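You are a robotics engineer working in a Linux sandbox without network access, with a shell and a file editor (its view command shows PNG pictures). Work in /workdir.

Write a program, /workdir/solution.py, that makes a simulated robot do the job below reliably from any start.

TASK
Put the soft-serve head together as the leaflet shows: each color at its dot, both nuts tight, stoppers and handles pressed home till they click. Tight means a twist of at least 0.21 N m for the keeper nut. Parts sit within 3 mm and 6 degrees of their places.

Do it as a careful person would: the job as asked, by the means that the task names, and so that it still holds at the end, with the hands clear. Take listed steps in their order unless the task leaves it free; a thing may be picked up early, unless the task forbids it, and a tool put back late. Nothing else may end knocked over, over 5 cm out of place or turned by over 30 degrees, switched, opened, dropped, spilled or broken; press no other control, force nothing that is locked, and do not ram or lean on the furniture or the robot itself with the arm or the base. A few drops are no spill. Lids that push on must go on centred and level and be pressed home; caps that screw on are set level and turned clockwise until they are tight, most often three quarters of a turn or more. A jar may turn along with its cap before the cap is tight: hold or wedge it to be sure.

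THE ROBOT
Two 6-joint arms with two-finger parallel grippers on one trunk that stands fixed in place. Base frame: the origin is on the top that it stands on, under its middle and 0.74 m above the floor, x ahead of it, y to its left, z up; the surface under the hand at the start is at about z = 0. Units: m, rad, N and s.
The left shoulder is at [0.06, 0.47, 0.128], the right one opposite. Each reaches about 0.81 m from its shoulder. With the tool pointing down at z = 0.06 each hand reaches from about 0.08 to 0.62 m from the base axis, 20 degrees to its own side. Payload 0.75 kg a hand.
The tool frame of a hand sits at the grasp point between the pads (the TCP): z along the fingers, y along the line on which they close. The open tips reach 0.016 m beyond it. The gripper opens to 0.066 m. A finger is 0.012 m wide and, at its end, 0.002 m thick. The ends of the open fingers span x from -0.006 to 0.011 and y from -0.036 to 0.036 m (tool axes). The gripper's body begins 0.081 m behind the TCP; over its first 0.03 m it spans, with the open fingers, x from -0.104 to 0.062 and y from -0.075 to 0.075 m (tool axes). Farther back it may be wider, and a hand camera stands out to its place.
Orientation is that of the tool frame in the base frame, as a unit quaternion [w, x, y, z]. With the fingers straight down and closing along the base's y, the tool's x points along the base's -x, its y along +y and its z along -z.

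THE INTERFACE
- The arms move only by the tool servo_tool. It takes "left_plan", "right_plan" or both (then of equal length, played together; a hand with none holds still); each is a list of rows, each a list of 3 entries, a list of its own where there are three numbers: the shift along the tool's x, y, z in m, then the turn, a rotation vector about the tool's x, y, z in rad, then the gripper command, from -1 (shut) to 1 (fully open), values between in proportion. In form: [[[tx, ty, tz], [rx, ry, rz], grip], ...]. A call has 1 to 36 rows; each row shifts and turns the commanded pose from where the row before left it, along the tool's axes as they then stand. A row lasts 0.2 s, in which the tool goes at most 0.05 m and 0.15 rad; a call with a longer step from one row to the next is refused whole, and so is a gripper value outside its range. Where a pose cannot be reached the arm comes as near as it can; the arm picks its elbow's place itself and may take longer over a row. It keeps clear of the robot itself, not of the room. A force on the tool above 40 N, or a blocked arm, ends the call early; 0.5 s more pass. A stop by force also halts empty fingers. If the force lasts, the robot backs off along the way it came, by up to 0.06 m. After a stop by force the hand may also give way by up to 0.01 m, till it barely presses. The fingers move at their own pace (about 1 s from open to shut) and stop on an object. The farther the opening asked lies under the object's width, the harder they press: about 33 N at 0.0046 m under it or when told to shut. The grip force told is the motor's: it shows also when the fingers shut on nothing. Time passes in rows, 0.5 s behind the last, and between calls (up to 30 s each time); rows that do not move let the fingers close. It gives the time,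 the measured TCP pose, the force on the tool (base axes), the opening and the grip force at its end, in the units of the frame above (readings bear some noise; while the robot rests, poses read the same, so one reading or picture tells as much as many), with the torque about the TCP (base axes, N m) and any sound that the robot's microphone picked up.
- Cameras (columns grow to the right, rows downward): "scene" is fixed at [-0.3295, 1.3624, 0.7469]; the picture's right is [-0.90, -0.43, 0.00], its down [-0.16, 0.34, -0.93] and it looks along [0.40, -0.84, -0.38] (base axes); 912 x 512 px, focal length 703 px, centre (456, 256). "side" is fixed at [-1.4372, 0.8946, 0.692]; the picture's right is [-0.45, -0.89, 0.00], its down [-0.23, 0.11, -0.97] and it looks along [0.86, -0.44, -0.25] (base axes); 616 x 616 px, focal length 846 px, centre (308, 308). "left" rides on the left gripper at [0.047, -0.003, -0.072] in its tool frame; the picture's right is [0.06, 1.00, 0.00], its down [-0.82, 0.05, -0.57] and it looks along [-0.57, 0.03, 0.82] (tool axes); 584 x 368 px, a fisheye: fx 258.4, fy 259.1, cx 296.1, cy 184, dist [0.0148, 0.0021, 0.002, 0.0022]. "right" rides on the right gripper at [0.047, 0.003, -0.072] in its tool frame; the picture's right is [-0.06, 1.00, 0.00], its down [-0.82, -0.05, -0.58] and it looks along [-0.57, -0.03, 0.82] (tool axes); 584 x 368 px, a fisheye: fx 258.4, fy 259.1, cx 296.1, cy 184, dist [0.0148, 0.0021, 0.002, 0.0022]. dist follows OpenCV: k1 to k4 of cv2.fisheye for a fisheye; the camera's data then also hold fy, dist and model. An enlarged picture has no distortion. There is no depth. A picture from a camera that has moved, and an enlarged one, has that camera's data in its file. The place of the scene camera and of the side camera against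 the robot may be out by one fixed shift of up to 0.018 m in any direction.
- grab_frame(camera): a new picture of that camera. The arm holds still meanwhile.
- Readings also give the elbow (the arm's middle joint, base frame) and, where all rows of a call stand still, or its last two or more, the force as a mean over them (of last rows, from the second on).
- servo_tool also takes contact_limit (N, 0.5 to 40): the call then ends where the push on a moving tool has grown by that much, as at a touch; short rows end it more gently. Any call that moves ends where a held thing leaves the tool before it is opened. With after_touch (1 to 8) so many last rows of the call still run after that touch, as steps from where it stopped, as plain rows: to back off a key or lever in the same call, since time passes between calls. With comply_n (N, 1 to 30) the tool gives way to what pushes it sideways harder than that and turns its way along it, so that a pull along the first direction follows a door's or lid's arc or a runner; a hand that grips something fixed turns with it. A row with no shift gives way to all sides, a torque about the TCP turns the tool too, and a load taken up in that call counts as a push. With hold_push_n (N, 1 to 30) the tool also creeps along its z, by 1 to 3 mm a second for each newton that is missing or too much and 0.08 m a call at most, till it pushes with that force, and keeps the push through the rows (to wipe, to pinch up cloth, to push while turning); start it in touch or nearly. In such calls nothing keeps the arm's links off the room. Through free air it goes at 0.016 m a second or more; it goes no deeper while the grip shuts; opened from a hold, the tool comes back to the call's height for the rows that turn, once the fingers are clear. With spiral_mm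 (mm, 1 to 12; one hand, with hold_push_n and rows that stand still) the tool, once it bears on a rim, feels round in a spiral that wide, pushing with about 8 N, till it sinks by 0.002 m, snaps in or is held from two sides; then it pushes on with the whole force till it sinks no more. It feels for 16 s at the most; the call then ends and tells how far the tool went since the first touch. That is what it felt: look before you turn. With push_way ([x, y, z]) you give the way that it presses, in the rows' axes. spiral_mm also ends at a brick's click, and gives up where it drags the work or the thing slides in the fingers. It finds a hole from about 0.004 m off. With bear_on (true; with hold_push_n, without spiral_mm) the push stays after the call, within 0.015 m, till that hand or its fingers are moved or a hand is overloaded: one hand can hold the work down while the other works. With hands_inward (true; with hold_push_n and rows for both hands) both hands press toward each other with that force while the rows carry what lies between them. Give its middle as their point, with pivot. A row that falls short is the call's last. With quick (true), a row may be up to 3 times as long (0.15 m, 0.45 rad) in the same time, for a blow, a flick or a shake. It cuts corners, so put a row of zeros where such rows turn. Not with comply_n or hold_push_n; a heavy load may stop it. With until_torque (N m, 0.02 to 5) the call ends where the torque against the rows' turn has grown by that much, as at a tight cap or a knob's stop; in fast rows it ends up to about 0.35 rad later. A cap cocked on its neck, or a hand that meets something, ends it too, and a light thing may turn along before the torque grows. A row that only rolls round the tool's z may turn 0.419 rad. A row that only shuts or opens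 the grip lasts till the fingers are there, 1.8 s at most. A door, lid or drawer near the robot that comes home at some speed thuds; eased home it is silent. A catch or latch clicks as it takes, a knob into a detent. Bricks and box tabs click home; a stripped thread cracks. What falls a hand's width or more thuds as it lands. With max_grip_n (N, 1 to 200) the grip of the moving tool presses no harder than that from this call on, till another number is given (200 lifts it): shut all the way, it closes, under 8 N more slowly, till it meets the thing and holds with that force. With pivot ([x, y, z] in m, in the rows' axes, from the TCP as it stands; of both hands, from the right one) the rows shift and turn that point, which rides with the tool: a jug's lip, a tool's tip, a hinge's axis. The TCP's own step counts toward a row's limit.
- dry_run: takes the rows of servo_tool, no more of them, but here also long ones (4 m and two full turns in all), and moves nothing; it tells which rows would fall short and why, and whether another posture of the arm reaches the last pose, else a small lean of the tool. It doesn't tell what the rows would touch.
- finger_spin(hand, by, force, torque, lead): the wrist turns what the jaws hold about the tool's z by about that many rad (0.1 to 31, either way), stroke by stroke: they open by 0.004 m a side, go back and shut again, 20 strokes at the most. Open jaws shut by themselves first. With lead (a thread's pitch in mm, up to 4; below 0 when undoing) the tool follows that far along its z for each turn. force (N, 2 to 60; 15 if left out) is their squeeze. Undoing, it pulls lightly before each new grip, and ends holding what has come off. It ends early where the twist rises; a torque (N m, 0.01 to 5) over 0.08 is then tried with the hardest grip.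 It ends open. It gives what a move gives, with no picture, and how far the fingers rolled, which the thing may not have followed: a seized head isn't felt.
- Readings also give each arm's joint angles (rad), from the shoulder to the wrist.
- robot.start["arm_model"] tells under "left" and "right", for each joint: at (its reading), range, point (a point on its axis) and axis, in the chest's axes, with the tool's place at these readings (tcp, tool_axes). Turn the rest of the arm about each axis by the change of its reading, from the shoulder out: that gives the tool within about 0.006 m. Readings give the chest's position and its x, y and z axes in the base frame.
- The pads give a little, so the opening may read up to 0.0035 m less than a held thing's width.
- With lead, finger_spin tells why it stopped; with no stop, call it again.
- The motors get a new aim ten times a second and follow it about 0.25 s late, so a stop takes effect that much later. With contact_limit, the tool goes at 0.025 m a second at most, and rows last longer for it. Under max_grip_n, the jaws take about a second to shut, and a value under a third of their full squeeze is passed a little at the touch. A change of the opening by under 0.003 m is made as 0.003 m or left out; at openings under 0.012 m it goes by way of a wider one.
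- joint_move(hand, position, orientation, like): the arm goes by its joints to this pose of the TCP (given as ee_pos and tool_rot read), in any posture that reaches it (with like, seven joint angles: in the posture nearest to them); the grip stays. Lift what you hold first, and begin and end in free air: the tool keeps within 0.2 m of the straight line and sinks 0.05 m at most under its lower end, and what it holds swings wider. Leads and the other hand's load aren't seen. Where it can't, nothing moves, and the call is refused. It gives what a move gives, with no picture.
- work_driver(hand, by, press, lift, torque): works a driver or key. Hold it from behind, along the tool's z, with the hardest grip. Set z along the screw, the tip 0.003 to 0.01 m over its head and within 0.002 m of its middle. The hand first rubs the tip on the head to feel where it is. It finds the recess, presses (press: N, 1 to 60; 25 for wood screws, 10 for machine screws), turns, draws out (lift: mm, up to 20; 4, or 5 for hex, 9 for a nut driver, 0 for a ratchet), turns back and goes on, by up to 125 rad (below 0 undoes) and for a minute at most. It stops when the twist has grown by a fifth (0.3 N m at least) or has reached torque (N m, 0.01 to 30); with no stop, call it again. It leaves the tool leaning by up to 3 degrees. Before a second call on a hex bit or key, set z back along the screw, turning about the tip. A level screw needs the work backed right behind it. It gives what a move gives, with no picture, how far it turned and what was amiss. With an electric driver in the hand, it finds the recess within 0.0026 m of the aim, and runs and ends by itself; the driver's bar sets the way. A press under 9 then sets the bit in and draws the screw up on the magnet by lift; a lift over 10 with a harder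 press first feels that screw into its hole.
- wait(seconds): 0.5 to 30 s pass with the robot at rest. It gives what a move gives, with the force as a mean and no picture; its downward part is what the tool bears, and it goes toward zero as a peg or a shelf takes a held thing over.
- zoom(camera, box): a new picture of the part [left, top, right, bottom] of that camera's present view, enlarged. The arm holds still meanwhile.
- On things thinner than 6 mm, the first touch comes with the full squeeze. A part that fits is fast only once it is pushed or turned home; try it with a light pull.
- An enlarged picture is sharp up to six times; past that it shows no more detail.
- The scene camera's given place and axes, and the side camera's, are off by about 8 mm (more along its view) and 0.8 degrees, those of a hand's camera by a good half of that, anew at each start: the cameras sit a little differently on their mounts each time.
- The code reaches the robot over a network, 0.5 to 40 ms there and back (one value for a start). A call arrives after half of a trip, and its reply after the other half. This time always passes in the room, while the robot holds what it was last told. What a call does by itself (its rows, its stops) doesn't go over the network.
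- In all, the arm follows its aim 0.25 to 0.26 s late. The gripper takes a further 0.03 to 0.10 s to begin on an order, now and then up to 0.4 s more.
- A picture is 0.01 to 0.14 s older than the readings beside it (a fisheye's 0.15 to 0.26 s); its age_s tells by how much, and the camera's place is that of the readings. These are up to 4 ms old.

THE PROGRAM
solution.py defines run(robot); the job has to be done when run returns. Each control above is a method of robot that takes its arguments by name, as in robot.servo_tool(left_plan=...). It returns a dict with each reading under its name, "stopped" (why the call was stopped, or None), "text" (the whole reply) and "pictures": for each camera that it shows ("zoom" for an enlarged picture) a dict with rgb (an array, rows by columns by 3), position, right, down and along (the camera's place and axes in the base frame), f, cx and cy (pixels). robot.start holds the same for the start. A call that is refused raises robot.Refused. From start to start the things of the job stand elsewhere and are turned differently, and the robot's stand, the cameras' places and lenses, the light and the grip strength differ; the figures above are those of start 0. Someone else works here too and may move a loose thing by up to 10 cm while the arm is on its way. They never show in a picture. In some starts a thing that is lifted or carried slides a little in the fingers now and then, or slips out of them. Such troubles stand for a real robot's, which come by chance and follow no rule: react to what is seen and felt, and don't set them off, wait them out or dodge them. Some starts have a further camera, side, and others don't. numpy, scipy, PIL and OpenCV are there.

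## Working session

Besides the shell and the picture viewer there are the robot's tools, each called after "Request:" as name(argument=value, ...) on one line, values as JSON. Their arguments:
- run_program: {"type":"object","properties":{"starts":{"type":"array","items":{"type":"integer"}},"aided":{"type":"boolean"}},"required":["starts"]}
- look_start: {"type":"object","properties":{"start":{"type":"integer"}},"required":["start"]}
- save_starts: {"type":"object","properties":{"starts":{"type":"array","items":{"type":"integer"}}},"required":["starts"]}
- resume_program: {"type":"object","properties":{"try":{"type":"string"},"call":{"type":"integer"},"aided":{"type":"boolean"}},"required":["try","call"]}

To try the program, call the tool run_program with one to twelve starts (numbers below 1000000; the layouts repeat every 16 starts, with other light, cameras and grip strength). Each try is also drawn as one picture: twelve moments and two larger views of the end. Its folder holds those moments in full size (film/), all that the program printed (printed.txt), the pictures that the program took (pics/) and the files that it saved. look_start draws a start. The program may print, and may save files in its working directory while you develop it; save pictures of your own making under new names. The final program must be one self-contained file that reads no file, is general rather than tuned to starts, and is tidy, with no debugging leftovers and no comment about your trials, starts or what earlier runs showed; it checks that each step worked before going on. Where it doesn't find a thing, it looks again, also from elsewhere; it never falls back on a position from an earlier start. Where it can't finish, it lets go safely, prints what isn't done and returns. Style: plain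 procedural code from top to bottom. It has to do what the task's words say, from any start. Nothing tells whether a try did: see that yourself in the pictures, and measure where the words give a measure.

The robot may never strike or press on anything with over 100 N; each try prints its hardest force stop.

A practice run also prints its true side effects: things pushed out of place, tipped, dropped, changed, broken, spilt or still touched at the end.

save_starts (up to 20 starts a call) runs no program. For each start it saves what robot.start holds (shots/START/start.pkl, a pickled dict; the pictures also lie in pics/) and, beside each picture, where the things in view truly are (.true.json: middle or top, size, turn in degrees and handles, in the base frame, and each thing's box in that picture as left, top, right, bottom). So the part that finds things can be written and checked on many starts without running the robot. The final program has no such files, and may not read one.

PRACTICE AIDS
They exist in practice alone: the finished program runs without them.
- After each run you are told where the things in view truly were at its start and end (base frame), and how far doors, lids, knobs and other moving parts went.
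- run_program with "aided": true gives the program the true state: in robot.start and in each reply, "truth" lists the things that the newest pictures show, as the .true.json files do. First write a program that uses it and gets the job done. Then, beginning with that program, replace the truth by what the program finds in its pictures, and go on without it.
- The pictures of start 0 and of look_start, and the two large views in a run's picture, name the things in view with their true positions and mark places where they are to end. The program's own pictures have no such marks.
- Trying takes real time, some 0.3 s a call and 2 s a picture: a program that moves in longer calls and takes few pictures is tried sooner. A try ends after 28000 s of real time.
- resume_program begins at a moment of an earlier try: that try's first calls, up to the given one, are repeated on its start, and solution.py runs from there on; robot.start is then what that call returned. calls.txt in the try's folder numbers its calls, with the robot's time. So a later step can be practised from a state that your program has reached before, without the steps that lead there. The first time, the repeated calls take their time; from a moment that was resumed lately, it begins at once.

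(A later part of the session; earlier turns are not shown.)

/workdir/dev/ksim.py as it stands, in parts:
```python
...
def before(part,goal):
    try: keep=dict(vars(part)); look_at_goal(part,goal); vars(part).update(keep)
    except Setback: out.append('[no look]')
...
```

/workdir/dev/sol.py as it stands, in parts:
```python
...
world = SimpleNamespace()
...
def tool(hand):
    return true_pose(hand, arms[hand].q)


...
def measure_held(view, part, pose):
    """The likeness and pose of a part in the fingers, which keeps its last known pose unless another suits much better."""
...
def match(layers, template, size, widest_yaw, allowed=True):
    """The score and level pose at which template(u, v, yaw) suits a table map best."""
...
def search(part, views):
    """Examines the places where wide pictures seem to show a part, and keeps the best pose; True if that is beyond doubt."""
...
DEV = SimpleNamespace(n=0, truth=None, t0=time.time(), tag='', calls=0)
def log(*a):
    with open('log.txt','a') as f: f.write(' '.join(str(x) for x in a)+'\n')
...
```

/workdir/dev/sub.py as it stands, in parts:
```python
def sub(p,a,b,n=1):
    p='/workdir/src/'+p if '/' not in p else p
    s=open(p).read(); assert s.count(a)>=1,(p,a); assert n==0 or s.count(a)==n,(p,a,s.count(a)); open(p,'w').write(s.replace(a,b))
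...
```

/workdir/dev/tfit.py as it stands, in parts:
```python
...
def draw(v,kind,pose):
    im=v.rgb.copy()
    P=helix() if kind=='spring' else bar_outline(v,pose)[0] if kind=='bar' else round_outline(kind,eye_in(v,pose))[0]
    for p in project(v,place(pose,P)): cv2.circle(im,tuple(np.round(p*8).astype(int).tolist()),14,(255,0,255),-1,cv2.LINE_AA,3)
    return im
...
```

```bash
cd /workdir; cat src/70_handling.py src/75_fitting.py
```

```text
# ---------------------------------------------------------------- taking, holding and laying down parts

def extent(kind, pose):
    """Points at the ends of a part."""
    return place(pose, [[0, y, 0.008] for y in (-0.112, 0, 0.112)] if kind == 'bar' else [0 * Z, length(kind) * Z])


def refit(hand, part):
    """The likeness and pose, in a new picture, of a resting part that should still be where it was seen."""
    pose, near = part.pose, middle(part)
    views = [snap_at(hand, extent(part.kind, pose), 0.02)]
    DEV.view = views[0]
    if part.kind == 'bar':
        return fit_bar(views, pose, [0.0015] * 3 + [0.04] * 3, (3, 2, 1.2, 0.8, 0.6, 0.5))[::-1]
    likeness = likeness_for(views, part, near, screens(part, near))
    if part.kind == 'spring':
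        return climb(likeness, 'spring', pose, 0.0015 * (X + Y), [0.01, 0.01, 0.08], rounds=6)
    shifts = np.stack(grid(*[np.linspace(-0.003, 0.003, 9)] * 2, [0]), 1)
    pose = shifted(pose, shifts[likeness(pose, shifts).argmax()])
    pose, share = fit_round(views, part.kind, pose, (0.0015, 0.04), (1.5, 1, 0.6, 0.4, 0.3), screens(part, near))
    return likeness(pose, np.zeros((1, 3)))[0] + 0.4 * share, pose


def long_axis(kind, pose):
    return pose[:3, 1 if kind == 'bar' else 2]


def carried_along(part, new):
    """The least shift and turn about the vertical that take a part from its known pose to a new one."""
    rot = turn(np.cross(long_axis(part.kind, part.pose), long_axis(part.kind, new)) * Z)
    return frame(rot, spot(new, part.hold) - rot @ spot(part.pose, part.hold))


def squeezed(part, held):
    """A part's pose in the tool's frame once the pads have squared and centred it."""
    axis = long_axis(part.kind, held)
    rot = turn(np.cross(axis, unit(axis * ([0, 1, 0] if abs(axis[1]) > 0.7 else [1, 0, 1])))) @ held[:3, :3]
    return frame(rot, spot(held, part.hold) * [1, 0, 1] - rot @ part.hold)


def squared(kind, pose, goal):
    """A part's pose, put on a goal with the least turn."""
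    if kind == 'bar':
        return goal @ frame(about(Z, np.pi * (pose[:3, 0] @ goal[:3, 0] < 0)))
    across = np.cross(pose[:3, 2], goal[:3, 2])
    return frame(about(unit(across), np.arctan2(norm(across), pose[:3, 2] @ goal[:3, 2])) @ pose[:3, :3], goal[:3, 3])


def miss_of(hand, pose, point):
    """How far a point that rides with the tool is from where it would be at a pose."""
    return spot(tool(hand), point) - spot(pose, point)


def lower_onto(hand, pose, point, within):
    """Comes down on a pose; the last millimetres serve to take out the offset that the joints' friction leaves."""
    follow(hand, above(hand, pose, 0.012), step=0.008)
    for count in range(10):
        miss = miss_of(hand, pose, point)
        if (norm(miss[:2]) < max(within, 0.00025 * count) and miss[2] < 0.001) or arms[hand].force[2] > TOUCH:
            break
        follow(hand, shifted(pose, min(miss[2], max(0.5 * miss[2] - 0.0005, 0)) * Z), step=0.0015)
    log('   lower', count, (miss_of(hand, pose, point) * 1000).round(1), (to_vector(tool(hand) @ inv(pose))[3:] * 1000).round(), arms[hand].force)


def sink(hand, pose, point, touch=TOUCH, step=0.004):
    """Goes on down toward a pose in short steps, till it is there or something holds the tool up; gives what is left."""
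    before = np.inf
    trace = []
    for _ in range(40):
        miss = miss_of(hand, pose, point)
        left = miss[2]
        trace.append(f'{left * 1000:.1f}/{arms[hand].force[2]:.1f}')
        if left < 0.0003 or arms[hand].force[2] > touch + (0 if before - left < 0.001 else TOUCH):
            break
        before, down = left, min(step, left + 0.001)
        if norm(miss[:2]) > 0.0012:
            follow(hand, shifted(pose, (left - down) * Z), step=0.002)
        else:
            nudge(hand, -down * Z, 0.002)
    log('   sink', *trace, (miss_of(hand, pose, point) * 1000).round(1))
    return left


def measure_hold(hand):
    """Measures how the part lies in the fingers, in which it may have slid."""
    arm, part = arms[hand], arms[hand].part
    pose = tool(hand) @ arm.held
    view = snap_at(hand, extent(part.kind, pose), 0.025)
    score, pose = measure_held(view, part, pose)
    held = inv(tool(hand)) @ pose
    log('   hold', view.n, f'{score:.2f}', 'foot', ((held[:3, 3] - arm.held[:3, 3]) * 1000).round(1), 'axis', ((held[:3, 2] - arm.held[:3, 2]) * 57).round(1), arm.width, DEV.err(part, pose))
    DEV.draw(view, part.kind, pose)
    arm.held = held


def lose(part, near):
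    part.pose, part.placed, part.last = None, False, near


def take(part, move):
    """Grips a part from above, after a last look at where it is, and lifts it unless it only has to be made fast."""
    hand, arm, lift = move.hand, arms[move.hand], max(lift_for(part), LIFT)
    part.failed.append((hand, move.tool))
    part.hold = move.grasp.hold
    arm.opening = min(move.grasp.width + 0.022, OPEN)
    travel(hand, joints_for(hand, above(hand, move.tool, LIFT)), rest=2)
    score, pose = refit(hand, part)
    log('   last look', DEV.view.n, f'{score:.2f}', ((to_vector(pose) - to_vector(part.pose)) * 1000).round(1), DEV.err(part, pose))
    DEV.draw(DEV.view, part.kind, pose)
    if score < 0.8 * LEAST_LIKENESS[part.kind]:
        lose(part, middle(part))
        raise Setback('the part is no longer where it was')
    aim = carried_along(part, pose) @ move.tool
    arm.opening = move.grasp.width + 2 * move.grasp.spare
    lower_onto(hand, aim, 0 * Z, 0.001)
    for _ in range(3):
        if miss_of(hand, aim, 0 * Z)[2] < -0.0025:
            follow(hand, aim, step=0.002)
    if miss_of(hand, aim, 0 * Z)[2] < 0.004:
        set_fingers(hand, 0.0)
    log('   grip', arm.width, move.grasp.width)
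    if not -0.0045 < arm.width - move.grasp.width < 0.002:
        lose(part, middle(part))
        raise Setback('the part was not gripped')
    part.failed.pop()
    arm.part, arm.held_width = part, arm.width
    arm.held = squeezed(part, inv(tool(hand)) @ pose @ inv(part.pose) @ move.start)
    part.pose, part.origin = None, part.pose
    if not part.placed:
        part.fast = False
        rise(hand, lift + 0.015)
        measure_hold(hand)


def let_go(hand, height):
    """Opens the fingers round the part, which stays where it is, and lifts the hand clear."""
    arm, part = arms[hand], arms[hand].part
    part.pose, arm.part = tool(hand) @ arm.held, None
    set_fingers(hand, arm.held_width + 0.011)
    rise(hand, height)


def carry_to(hand, poses, costs, height):
    """Carries the part to well over a height above the best of some poses; gives that pose, turned as the part arrives."""
    arm = arms[hand]
    grasp = SimpleNamespace(pose=inv(arm.held), width=arm.width)
    effort, tools = postures(hand, arm.part.kind, poses, grasp, obstacles(hand), height - 0.004, 0.0015, least=-0.001)
    best = np.argmin(effort + costs)
    log('   carry', effort[best].round(2), joints_for(hand, tools[best]).round(2))
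    if not np.isfinite(effort[best]):
        raise Setback('the part cannot be put there as it is held')
    travel(hand, joints_for(hand, above(hand, tools[best], height + 0.017)), rest=2)
    return tools[best] @ arm.held


def aim_at(hand, pose):
    """The tool pose that puts the held part at a pose, by a new look at how it is held."""
    arm = arms[hand]
    measure_hold(hand)
    return squared(arm.part.kind, tool(hand) @ arm.held, pose) @ inv(arm.held)


def lay_down(hand, poses, costs):
    """Lays the held part gently on the table, and measures how it has come to rest."""
    arm, part = arms[hand], arms[hand].part
    pose = aim_at(hand, carry_to(hand, poses, costs, 0.03))
    centre = spot(arm.held, length(part.kind) / 2 * Z)
    lower_onto(hand, shifted(pose, 0.003 * Z), centre, 0.002)
    sink(hand, shifted(pose, -0.003 * Z), centre, 5.0, 0.0015)
    let_go(hand, 0.05)
    pose = part.pose
    lose(part, middle(part))
    score, pose = examine(part, pose if part.kind == 'bar' else part.last)
    if score > LEAST_LIKENESS[part.kind]:
        part.pose = pose


def put_aside(hand):
    """Lays a part down however it is held; where the fingertips are in the way, it is let go just over the table."""
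    poses, costs = resting_places(arms[hand].part)
    heights = np.array([0, 0.004, 0.008])
    lay_down(hand, [shifted(pose, height * Z) for height in heights for pose in poses], np.add.outer(600 * heights, costs).ravel())


# ---------------------------------------------------------------- fitting parts

def insert(hand, goal):
    """Lowers the held part into its place; where it catches on the rim, lifts it and tries a little to the side."""
    arm, kind = arms[hand], arms[hand].part.kind
    depth = MOUTH[kind] - SEAT[kind]
    seat = carry_to(hand, [goal.pose], 0, goal.rise)
    aside = unit(tool(hand)[:3, 1] * [1, 1, 0])
    for offset in OFFSETS @ [np.cross(aside, Z), aside]:
        aim, foot = shifted(aim_at(hand, seat), offset), arm.held[:3, 3]
        if np.isinf(fitting_cost(kind, inv(arm.held))):
            raise Setback('the part has swung round in the fingers')
        lower_onto(hand, shifted(aim, (depth + 0.002) * Z), foot, 0.0006)
        left = sink(hand, aim, foot)
        if kind == 'valve' and 0.002 < left < depth - 0.008:
            left = sink(hand, aim, foot, 2 * TOUCH)
        if kind == 'nut' and left < 0.003:
            arm.held = arm.held @ frame(about(X, np.pi), 0.024 * Z)
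            raise Setback('the nut is upside down, for it meets no thread')
        if left < PLAY[kind]:
            return
        DEV.look(hand, 'blocked')
        rise(hand, goal.rise + 0.012 - left)
    raise Setback('the part does not go in')


def press_home(hand):
    """Pushes straight down, a few newtons harder each time, till the click; then takes the load off the arm."""
    arm = arms[hand]
    start, unloaded = tool(hand), shifted(arm.command, 0.005 * Z)
    trace = []
    for _ in range(25):
        trace.append(f'{-miss_of(hand, start, 0 * Z)[2] * 1000:.1f}/{norm((tool(hand) - start)[:2, 3]) * 1000:.1f}/{arm.force[2]:.0f},{norm(arm.force[:2]):.0f}')
        if arm.part.fast or norm(miss_of(hand, start, 0 * Z)) > 0.012:
            break
        levers = (forward(hand, arm.q + 1e-4 * np.eye(6)) - forward(hand, arm.q))[:, :3, 3] / 1e-4
        more = np.append(-0.4 * arm.force[:2], 3.5)
        play(hand, [forward(hand, inverse(hand, arm.command) - levers @ more / STIFFNESS)])
    log('   press', *trace, arm.part.fast)
    play(hand, straight(arm.command, unloaded, 0.01))


def leans(hand):
    return norm(tool(hand)[:2, 2]) > 0.035


def line_up(hand, goal):
    pose = tool(hand)
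    follow(hand, frame(turn(np.cross(pose[:3, 2], -Z)) @ pose[:3, :3], goal.pose[:3, 3] + TURNING_HEIGHT * Z), step=0.002)


def grip_anew(hand, goal):
    """Lets go of the nut, turns the wrist back and takes the nut again, with the tool along the stud."""
    set_fingers(hand, 0.038)
    if leans(hand):
        line_up(hand, goal)
    roll(hand, -2.7 - arms[hand].q[5], 0.4)
    line_up(hand, goal)
    set_fingers(hand, 0.0)


def tighten(hand, goal):
    """Turns the nut clockwise, stroke by stroke, till the twist shows that it is tight."""
    arm = arms[hand]
    nudge(hand, 0.003 * Z, 0.004)
    turned = 0
    for stroke in range(10):
        if stroke or leans(hand):
            grip_anew(hand, goal)
        free, before = arm.torque[2], arm.q[5]
        if not roll(hand, 2.7 - arm.q[5], 0.1, until_torque=0.1):
            twists = [0, 0]
            while arm.q[5] < 2.85 and len(twists) < 25:
                roll(hand, 0.04, 0.015)
                twists.append(arm.torque[2])
                if min(twists[-2:]) > TIGHT:
                    log('   tight', f'{turned + arm.q[5] - before:.1f}', np.round(twists, 2), (inverse(hand, arm.command) - arm.q)[5].round(3))
                    arm.part.fast = True
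                    roll(hand, -0.07, 0.04)
                    return
            log('   creep', np.round(twists, 2))
        turned += arm.q[5] - before
        log('   stroke', f'{turned:.1f}', free, arm.torque[2], arm.width, (spot(inv(goal.pose), tool(hand)[:3, 3]) * 1000).round(1))


def seen_at(views, part, goal):
    """Whether pictures show a part at its goal, or stuck on its way there; if so, keeps its pose."""
    score, pose = measure_seated(views, part, goal.pose)
    log('   check', part.kind, [v.n for v in views], f'{score:.2f}', ((pose - goal.pose)[:3, 3] * 1000).round(1), DEV.err(part, pose))
    DEV.draw(views[-1], part.kind, pose)
    if score < SEATED_LIKENESS[part.kind]:
        return False
    too_high = pose[2, 3] - SEAT[part.kind]
    part.fast &= too_high < 0.004
    part.pose, part.placed = pose, too_high < (PLAY[part.kind] if part.kind in FASTENED else 0.005)
    return True


def look_at_goal(part, goal):
    points = extent(part.kind, goal.pose)
    points[:, 2] = np.maximum(points[:, 2], HEAD_TOP + 0.003)
    return seen_at(close_ups(nearer_hand(goal.pose[:3, 3]), points, part), part, goal)


def is_done(part):
    return part.pose is not None and part.placed and (part.fast or part.kind not in FASTENED)


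def fit(hand, goal):
    """Puts the held part in its place, makes it fast, lets go and looks whether it sits there."""
    part = arms[hand].part
    if not part.placed:
        insert(hand, goal)
    part.placed = True
    if part.kind == 'nut':
        tighten(hand, goal)
    elif part.kind in FASTENED:
        press_home(hand)
    let_go(hand, max(goal.rise + 0.01, 0.05))
    fast = part.fast
    if not (seen_at([snap_at(hand, extent(part.kind, part.pose), 0.025)], part, goal) and is_done(part)):
        part.fast = fast
        lose(part, middle(part))
```

```bash
cd /workdir; cat src/80_start.py; cat dev/harness.py exp/full.py
```

```text
# ---------------------------------------------------------------- the job

def list_parts():
    """The parts, in the order in which they are easiest to find."""
    kinds = (('bar', ['metal']), ('valve', FLAVOURS), ('handle', FLAVOURS), ('stopper', ['red'] * 2), ('nut', ['black'] * 2), ('spring', ['coil'] * 3))
    return [SimpleNamespace(kind=kind, colour=colour, pose=None, last=None, hold=None, failed=[], placed=False, fast=False, home=False)
            for kind, colours in kinds for colour in colours]


def list_steps(dots):
    """The leaflet's steps: kind, colour and place on the head. Of a kind, the place farthest from its board comes first."""
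    return ([('stopper', 'red', port) for port in PORTS] + [('valve', colour, (0, y)) for colour, y in zip(dots[::-1], BORES[::-1])]
            + [('spring', 'coil', (0, y)) for y in BORES[::-1]] + [('bar', 'metal', (0, 0))] + [('nut', 'black', (0, y)) for y in STUDS]
            + [('handle', colour, (0, y)) for colour, y in zip(dots, BORES)])


def get_ready():
    """Calibrates both arms on the head, and finds everything on the table."""
    for hand in sorted(SIDE, key=lambda hand: -SIDE[hand] * arms[hand].read[1, 3]):
        go_by_joints(hand, parking_pose(hand))
        arms[hand].parked = True
    world.unsearched = [box(np.eye(4), (0.0, -0.38, 0), (0.7, 0.38, 0.15)), box(np.eye(4), (0.22, -0.7, 0), (0.7, 0.7, 0.15)),
                        box(np.eye(4), (0.56, -0.3, 0), (0.7, 0.3, 0.27))]
    for hand in SIDE:
        if not arms[other_hand(hand)].parked:
            park(other_hand(hand))
        if not learn_arm(hand):
            raise Setback('the head cannot be seen')
    views = survey_table()
    find_fixtures(views)
    log('fixtures', [(round(float(sc), 2), to_vector(p)[[0, 1, 5]].round(3).tolist()) for sc, p in world.dbg])
    for part in world.parts:
        search(part, views)
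        if part.kind == 'bar' and part.pose is not None and part.pose[2, 3] > 0.7 * BAR_REST:
            world.fixtures['rest'] = rest_solids(part.pose)
    world.unsearched = []


def find_again(part, goal):
    """Looks for a part that has slipped, been moved or not been seen yet: round its last place, then everywhere, then aslant."""
    world.examined = {}
    if part.last is not None:
        x, y, _ = part.last
        if norm(part.last[:2] - goal.pose[:2, 3]) < 0.05 and look_at_goal(part, goal):
            return
        world.unsearched = [box(np.eye(4), (x - 0.11, y - 0.11, 0), (x + 0.11, y + 0.11, length(part.kind) + 0.01))]
        if search(part, survey(nearer_hand(part.last), [(x - 0.04, y - 0.04), (x + 0.04, y - 0.04), (x, y + 0.05)])):
            return
    search(part, survey_table())
    if part.pose is None:
        search(part, survey_table(about(Z, rng.uniform(-np.pi, np.pi)) @ (Z + 0.7 * X)))
    if part.pose is None:
        raise Setback('the part cannot be found')


def free_hands():
    """Gets the hands empty and into free air, whatever has gone wrong."""
    for hand, arm in arms.items():
        part = arm.part
        if part is not None:
            arm.part, near = None, spot(tool(hand) @ arm.held, length(part.kind) / 2 * Z)
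            play(hand, [arm.command])
            if still_holds(hand) and not part.placed:
                arm.part = part
                rise(hand, np.clip(MOUTH[part.kind] + 0.02 - (tool(hand) @ arm.held)[2, 3], 0.02, 0.09))
                put_aside(hand)
                continue
            lose(part, near)
        if not arm.parked:
            set_fingers(hand, max(arm.opening, min(arm.width + 0.01, OPEN)))
            rise(hand, 0.05)


def carry_out(kind, colour, x, y):
    """Does one step, taking the part anew as often as that is needed."""
    goal = goal_at(kind, x, y)
    part = min((part for part in world.parts if (part.kind, part.colour, part.home) == (kind, colour, False)),
               key=lambda part: 9 if part.pose is None else norm(middle(part) - goal.pose[:3, 3]))
    DEV.before(part, goal)
    troubled = False
    for _ in range(14):
        try:
            if troubled:
                free_hands()
            if part.pose is None:
                find_again(part, goal)
            world.unsearched, world.at_back, troubled = [], middle(part)[0] > TABLE_BACK - 0.05, False
            if is_done(part):
                part.home = True
                DEV.after(part, goal)
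                return
            move = plan_move(part, goal)
            DEV.plan(part, move)
            take(part, move)
            if move.rest is None:
                fit(move.hand, goal)
            else:
                lay_down(move.hand, [move.rest], 0)
        except (Setback, world.robot.Refused) as setback:
            log('!!', kind, colour, str(setback)[:200], 'call', DEV.all)
            troubled = True
    raise Setback(f'the {kind} could not be fitted')


def withdraw():
    """Lets go safely, at the worst by setting a part down right under the hand, and takes the hands away."""
    for attempt in range(4):
        try:
            for hand, arm in arms.items():
                if arm.part is not None and attempt > 1:
                    sink(hand, shifted(tool(hand), -0.4 * Z), 0 * Z, step=0.008)
                    let_go(hand, 0.05)
            if attempt or any(arm.part is not None for arm in arms.values()):
                free_hands()
            for hand in SIDE:
                if not arms[hand].parked:
                    park(hand)
            return
        except (Setback, world.robot.Refused):
            continue


def run(robot):
    begin(robot)
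    world.parts = list_parts()
    try:
        get_ready()
        for kind, colour, (x, y) in list_steps(read_dots()):
            DEV.checkpoint()
            carry_out(kind, colour, x, y)
    except (Setback, robot.Refused) as setback:
        print('Stopped:', setback)
    withdraw()
    left = [f'{part.colour} {part.kind}' for part in world.parts if not part.home]
    print('Not done: ' + ', '.join(left) if left else 'The head is assembled.')


# ======== DEV HARNESS ========
import sys, pickle, time, os, traceback
np.set_printoptions(precision=4, suppress=True, linewidth=200)
DEV = SimpleNamespace(n=0, truth=None, t0=time.time(), tag='', calls=0)
def log(*a):
    with open('log.txt','a') as f: f.write(' '.join(str(x) for x in a)+'\n')
def extra(r):
    skip=('time_s','ee_pos','tool_rot','contact_force','wrist_torque','width','gripper_force','joint angles','elbow','chest','joints allow','mean force','head pan','stops so far')
    return ' | '.join(l for l in r['text'].split('\n') if not any(k in l.split(':')[0] for k in skip))
class Proxy:
    def __init__(s, robot): s._r=robot; s.start=robot.start; s.Refused=robot.Refused; DEV.truth=robot.start.get('truth')
    def __getattr__(s, name):
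        def call(**kw):
            r=getattr(s._r,name)(**kw)
            if r.get('truth'): DEV.truth=r['truth']
            DEV.all+=1; DEV.time=r.get('time_s',DEV.time)
            if name not in('zoom','grab_frame','dry_run'):
                DEV.calls+=1
                e=extra(r)
                if e or r['stopped']: log(f"   [call {DEV.all} t={r['time_s']}] {e}"[:300])
            return r
        return call
_snap=snap
def snap(hand, box=WIDE):
    v=_snap(hand,box); os.makedirs('v',exist_ok=True); v.n=DEV.n; DEV.n+=1
    d={k:x for k,x in vars(v).items() if k not in('smooth','rgb')}
    d.update(png=cv2.imencode('.jpg',v.rgb[...,::-1],[cv2.IMWRITE_JPEG_QUALITY,98,cv2.IMWRITE_JPEG_SAMPLING_FACTOR,cv2.IMWRITE_JPEG_SAMPLING_FACTOR_444])[1],truth=DEV.truth,tag=DEV.tag,call=DEV.calls,tool=tool(hand),head=world.head,held=getattr(arms[hand],'held',None))
    pickle.dump(d,open(f'v/{v.n:04d}.pkl','wb')); return v
def save_state(name='state'):
    pickle.dump((arms,{k:v for k,v in vars(world).items() if k not in('robot',)},DEV.calls),open(name+'.pkl','wb'))
def load_state(path,robot=None):
    a,w,DEV.calls=pickle.load(open(path,'rb')); arms.clear(); arms.update(a); vars(world).update(w); world.robot=robot
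    for p in world.parts:
        for k,x in (('fast',p.home),('placed',False),('last',None),('failed',[]),('hold',GRASP_HEIGHT[p.kind]*Z)): vars(p).setdefault(k,x)
    for a in arms.values(): vars(a).setdefault('astray',False)
    vars(world).setdefault('at_back',False); vars(world).setdefault('examined',{})
def load_view(path):
    d=pickle.load(open(path,'rb')); v=SimpleNamespace(**d); v.rgb=np.ascontiguousarray(cv2.imdecode(v.png,1)[...,::-1]); v.smooth=cv2.GaussianBlur(v.rgb.astype(np.float32),(0,0),0.8); return v
def _draw(v,kind,pose):
    im=v.rgb.copy()
    P=helix() if kind=='spring' else bar_outline(v,pose)[0] if kind=='bar' else head_outline(v,pose)[0] if kind=='head' else round_outline(kind,eye_in(v,pose))[0]
    for p in project(v,place(pose,P)): cv2.circle(im,tuple(np.round(np.clip(p,-999,9999)*8).astype(int).tolist()),12,(255,0,255),-1,cv2.LINE_AA,3)
    os.makedirs('d',exist_ok=True); cv2.imwrite(f'd/{v.n:04d}_{kind}.jpg',im[...,::-1])
DEV.draw=_draw
def truth(word,near=None):
    c=[t for t in (DEV.truth or []) if word in t['name']]
    if near is not None: c=sorted(c,key=lambda t:norm(np.array(t['centre'])-near))[:1]
    return [(t['name'],t['centre'],t.get('tilt')) for t in c]
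_WORD={'stopper':'stopper','valve':'draw valve','spring':'spring','bar':'keeper bar','nut':'nut','handle':'draw handle'}
def _err(part,pose):
    c=spot(pose,length(part.kind)/2*Z); T=[t for t in (DEV.truth or []) if _WORD[part.kind] in t['name']]
    if not T: return 'T-'
    t=min(T,key=lambda t:norm(np.array(t['centre'])-c))
    return f"T{((c-np.array(t['centre']))*1000).round(1)} tilt {np.degrees(np.arccos(np.clip(pose[2,2],-1,1))):.0f}/{t.get('tilt')}"
DEV.err=_err
def _plan(part,m):
    g=m.grasp; a=np.degrees(np.arctan2(-g.pose[2,0],-g.pose[2,2])) if abs(g.pose[2,1])<.5 else 999
    log(f'===== {part.kind} {part.colour} {m.hand} ang {a:.0f} h {g.hold[2]*1000:.0f} lean {np.degrees(np.arccos(-m.tool[2,2])):.0f} cost {m.cost:.1f} pick {m.pick:.1f} end {m.end:.1f} at',(middle(part)*1000).round(),'rest',None if m.rest is None else m.rest[:3,3].round(2),'call',DEV.calls,f't={DEV.time:.0f} cpu={time.process_time():.0f} real={time.time()-DEV.t0:.0f}')
DEV.plan=_plan; DEV.time=0; DEV.all=0
def _look(hand,tag):
    a=arms[hand]; P=tool(hand)@a.held; v=snap_at(hand,extent(a.part.kind,P),.02); DEV.draw(v,a.part.kind,P); log('  ',tag,v.n,DEV.err(a.part,P))
DEV.look=_look
def _checkpoint():
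    k=sum(p.home for p in world.parts); save_state(f'state{k}'); log(f'-- checkpoint {k} after robot call {DEV.all}')
DEV.checkpoint=_checkpoint
DEV.survey=False
def _probe(tag):
    def f(part,goal):
        if not DEV.survey: return
        keep=dict(vars(part)); DEV.tag=(tag,part.kind,part.colour,goal.pose); log('  probe',tag)
        try: look_at_goal(part,goal)
        except Setback as e: log('  probe failed',e)
        vars(part).update(keep); DEV.tag=''
    return f
DEV.before=_probe('empty'); DEV.after=_probe('full')
DEV.rec=[]
_play=play
def play(hand,poses,**o):
    try: return _play(hand,poses,**o)
    finally:
        a=arms[hand]; DEV.rec.append((hand,inverse(hand,a.command),a.q,a.force,a.torque,sys._getframe(2).f_code.co_name,a.astray,DEV.all,a.width))
if 'run' in globals():
    _run=run
    def run(robot):
        try: _run(Proxy(robot))
        except Exception: log(traceback.format_exc()); print('CRASH')
        log('END',[p.kind for p in world.parts if not p.home],f't={DEV.time:.0f} cpu={time.process_time():.0f} real={time.time()-DEV.t0:.0f}'); save_state(); pickle.dump(DEV.rec,open('rec.pkl','wb'))
```

```bash
cd /workdir; cat dev/sub.py; grep -n "log(\|DEV\.\|dbg\|trace" src/*.py | grep -v "np.log(" | cut -c1-110; cat src/*.py | awk '{l=length($0)} l>120{a++} l>130{b++} l>140{c++} l>150{d++} END{print a,b,c,d}'; python3 -m pyflakes --version; python3 -m pylint --version; python3 --version
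```

```text
def sub(p,a,b,n=1):
    p='/workdir/src/'+p if '/' not in p else p
    s=open(p).read(); assert s.count(a)>=1,(p,a); assert n==0 or s.count(a)==n,(p,a,s.count(a)); open(p,'w').write(s.replace(a,b))
def between(p,a,b,new):
    p='/workdir/src/'+p if '/' not in p else p
    s=open(p).read(); i=s.index(a); j=s.index(b,i+1) if b else len(s); open(p,'w').write(s[:i]+new+s[j:])
src/45_finding.py:67:    world.dbg = [(score, pose)]
src/45_finding.py:74:        world.dbg.append((score, pose))
src/45_finding.py:93:    world.dbg += [f[0] for f in found]
src/45_finding.py:117:    world.dbg += [round(float(f[0]), 2) for f in best_first(found)]
src/50_looking.py:78:    log('examine', part.kind, part.colour, f'{score:.2f}', to_vector(pose), not is_vacant
src/50_looking.py:92:    part.pose, part.placed, part.fast, world.dbg = None, False, False, []
src/50_looking.py:95:    log('candidates', part.kind, world.dbg[:6])
src/50_looking.py:118:        log('dots', scores.round(2).tolist())
src/70_handling.py:14:    DEV.view = views[0]
src/70_handling.py:64:    log('   lower', count, (miss_of(hand, pose, point) * 1000).round(1), (to_vector(tool
src/70_handling.py:70:    trace = []
src/70_handling.py:74:        trace.append(f'{left * 1000:.1f}/{arms[hand].force[2]:.1f}')
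src/70_handling.py:82:    log('   sink', *trace, (miss_of(hand, pose, point) * 1000).round(1))
src/70_handling.py:93:    log('   hold', view.n, f'{score:.2f}', 'foot', ((held[:3, 3] - arm.held[:3, 3]) * 10
src/70_handling.py:94:    DEV.draw(view, part.kind, pose)
src/70_handling.py:110:    log('   last look', DEV.view.n, f'{score:.2f}', ((to_vector(pose) - to_vector(part.
src/70_handling.py:111:    DEV.draw(DEV.view, part.kind, pose)
src/70_handling.py:123:    log('   grip', arm.width, move.grasp.width)
src/70_handling.py:151:    log('   carry', effort[best].round(2), joints_for(hand, tools[best]).round(2))
src/75_fitting.py:24:        DEV.look(hand, 'blocked')
src/75_fitting.py:33:    trace = []
src/75_fitting.py:35:        trace.append(f'{-miss_of(hand, start, 0 * Z)[2] * 1000:.1f}/{norm((tool(hand) - s
src/75_fitting.py:41:    log('   press', *trace, arm.part.fast)
src/75_fitting.py:79:                    log('   tight', f'{turned + arm.q[5] - before:.1f}', np.round(twists,
src/75_fitting.py:83:            log('   creep', np.round(twists, 2))
src/75_fitting.py:85:        log('   stroke', f'{turned:.1f}', free, arm.torque[2], arm.width, (spot(inv(goal.
src/75_fitting.py:91:    log('   check', part.kind, [v.n for v in views], f'{score:.2f}', ((pose - goal.pose)[
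src/75_fitting.py:92:    DEV.draw(views[-1], part.kind, pose)
src/80_start.py:33:    log('fixtures', [(round(float(sc), 2), to_vector(p)[[0, 1, 5]].round(3).tolist()) for s
src/80_start.py:81:    DEV.before(part, goal)
src/80_start.py:92:                DEV.after(part, goal)
src/80_start.py:95:            DEV.plan(part, move)
src/80_start.py:102:            log('!!', kind, colour, str(setback)[:200], 'call', DEV.all)
src/80_start.py:131:            DEV.checkpoint()
97 52 18 5
Python 3.13.15
python3.13: No module named pyflakes
python3.13: No module named pylint
```

```bash
cd /workdir; cat > /tmp/mark.py <<'EOF'
import re,glob
from sub import sub
sub('50_looking.py',"    part.pose, part.placed, part.fast, world.dbg = None, False, False, []\n","    part.pose, part.placed, part.fast = None, False, False\n    world.dbg = []\n")
sub('70_handling.py',"    score, pose = measure_held(view, part, pose)\n    held = inv(tool(hand)) @ pose\n","    before = arm.held  # dev\n    arm.held = inv(tool(hand)) @ measure_held(view, part, pose)[1]\n    pose = tool(hand) @ arm.held  # dev\n")
sub('70_handling.py',"""log('   hold', view.n, f'{score:.2f}', 'foot', ((held[:3, 3] - arm.held[:3, 3]) * 1000).round(1), 'axis', ((held[:3, 2] - arm.held[:3, 2]) * 57).round(1)""","""log('   hold', view.n, 'foot', ((arm.held[:3, 3] - before[:3, 3]) * 1000).round(1), 'axis', ((arm.held[:3, 2] - before[:3, 2]) * 57).round(1)""")
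sub('70_handling.py',"    DEV.draw(view, part.kind, pose)\n    arm.held = held\n","    DEV.draw(view, part.kind, pose)\n")
sub('75_fitting.py',"    turned = 0\n","    turned = 0  # dev\n")
sub('75_fitting.py',"        free, before = arm.torque[2], arm.q[5]\n","        free, before = arm.torque[2], arm.q[5]  # dev\n")
sub('75_fitting.py',"        turned += arm.q[5] - before\n","        turned += arm.q[5] - before  # dev\n")
for f in glob.glob('/workdir/src/*.py'):
    out=[]
    for l in open(f).read().split('\n'):
        if re.match(r'\s*(log\(|DEV\.|world\.dbg|trace\b)',l) and not l.endswith('# dev'): l+='  # dev'
        out.append(l)
    open(f,'w').write('\n'.join(out))
EOF
PYTHONPATH=dev python3 /tmp/mark.py
cat > dev/build.py <<'EOF'
import sys,glob
s=''.join(open(f).read() for f in sorted(glob.glob('/workdir/src/*.py')))
h=open('/workdir/dev/harness.py').read()
open('/workdir/dev/sol.py','w').write(s+h)
clean=''.join(l for l in s.splitlines(True) if not l.rstrip().endswith('# dev'))
open('/workdir/dev/clean.py','w').write(clean); compile(clean,'clean.py','exec')
s = s+h+'\n\n'+open(sys.argv[1]).read() if len(sys.argv)>1 else clean
open('/workdir/solution.py','w').write(s); compile(s,'solution.py','exec'); print(s.count('\n'),'lines')
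EOF
cat > dev/lint.py <<'EOF'
import ast,builtins,symtable,sys,re
p='/workdir/dev/clean.py'; src=open(p).read(); tree=ast.parse(src)
top=symtable.symtable(src,p,'exec')
G={s.get_name() for s in top.get_symbols() if s.is_assigned() or s.is_imported() or s.is_namespace()}
used={n.id for n in ast.walk(tree) if isinstance(n,ast.Name) and isinstance(n.ctx,ast.Load)}
print('unused globals',sorted(G-used-{'run'}))
def walk(t,path):
    for s in t.get_symbols():
        n=s.get_name()
        if t is not top:
            if s.is_global() and n not in G and not hasattr(builtins,n): print('UNDEF',path,n)
            if s.is_local() and (n in G or hasattr(builtins,n)) and n!='_': sh.setdefault(n,[]).append(path)
    for c in t.get_children(): walk(c,(path+'.' if path else '')+c.get_name())
sh={}; walk(top,'')
for n,w in sh.items(): print('shadow',n,':',' '.join(w))
for f in ast.walk(tree):
    if isinstance(f,ast.FunctionDef):
        st={n.id for n in ast.walk(f) if isinstance(n,ast.Name) and isinstance(n.ctx,ast.Store)}|{a.arg for a in f.args.args}
        ld={n.id for n in ast.walk(f) if isinstance(n,ast.Name) and isinstance(n.ctx,ast.Load)}
        if st-ld-{'_'}: print('unused',f.name,st-ld-{'_'})
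W=int(sys.argv[1]) if len(sys.argv)>1 else 130
print('long',[i+1 for i,l in enumerate(src.split('\n')) if len(l)>W])
print('leftovers',[l for l in src.split('\n') if re.search(r'DEV|dbg|\blog\((?!view|rgb|value|flat)',l) and 'np.log' not in l])
EOF
python3 dev/build.py && python3 dev/lint.py
```

```text
1966 lines
unused globals ['on_level']
shadow y : upright rod head_solids robot_solids board_solids rest_solids rim note go_by_joints head_outline match_head bar_outline bar_template.genexpr survey examine read_dots goal_at extent list_steps find_again carry_out run
shadow kind : profile_of length part_solids part_balls round_outline climb resting_poses rough_poses fit_round around settled grasps_of fitting_cost spins_for postures goal_at extent long_axis squared insert list_parts carry_out run
shadow box : snap
shadow camera : project
shadow fit : sight_head.lambda fit_round.lambda
shadow roll : viewing_poses learn_arm go_and_look
shadow above : round_outline
shadow around : outline_likeness fit_round measure_round likeness_for contrast
shadow swing : climb measure_round
shadow screens : go_and_look
shadow rise : postures
shadow tool : ways_to_take
unused head_outline {'view', 'pose'}
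unused bar_outline {'view', 'pose'}
long [21, 45, 77, 78, 86, 294, 300, 310, 342, 361, 396, 545, 548, 739, 772, 913, 1019, 1033, 1044, 1067, 1086, 1222, 1228, 1236, 1260, 1267, 1285, 1325, 1359, 1397, 1404, 1406, 1409, 1410, 1441, 1442, 1443, 1445, 1485, 1502, 1722, 1842, 1843, 1849, 1850]
leftovers []
```

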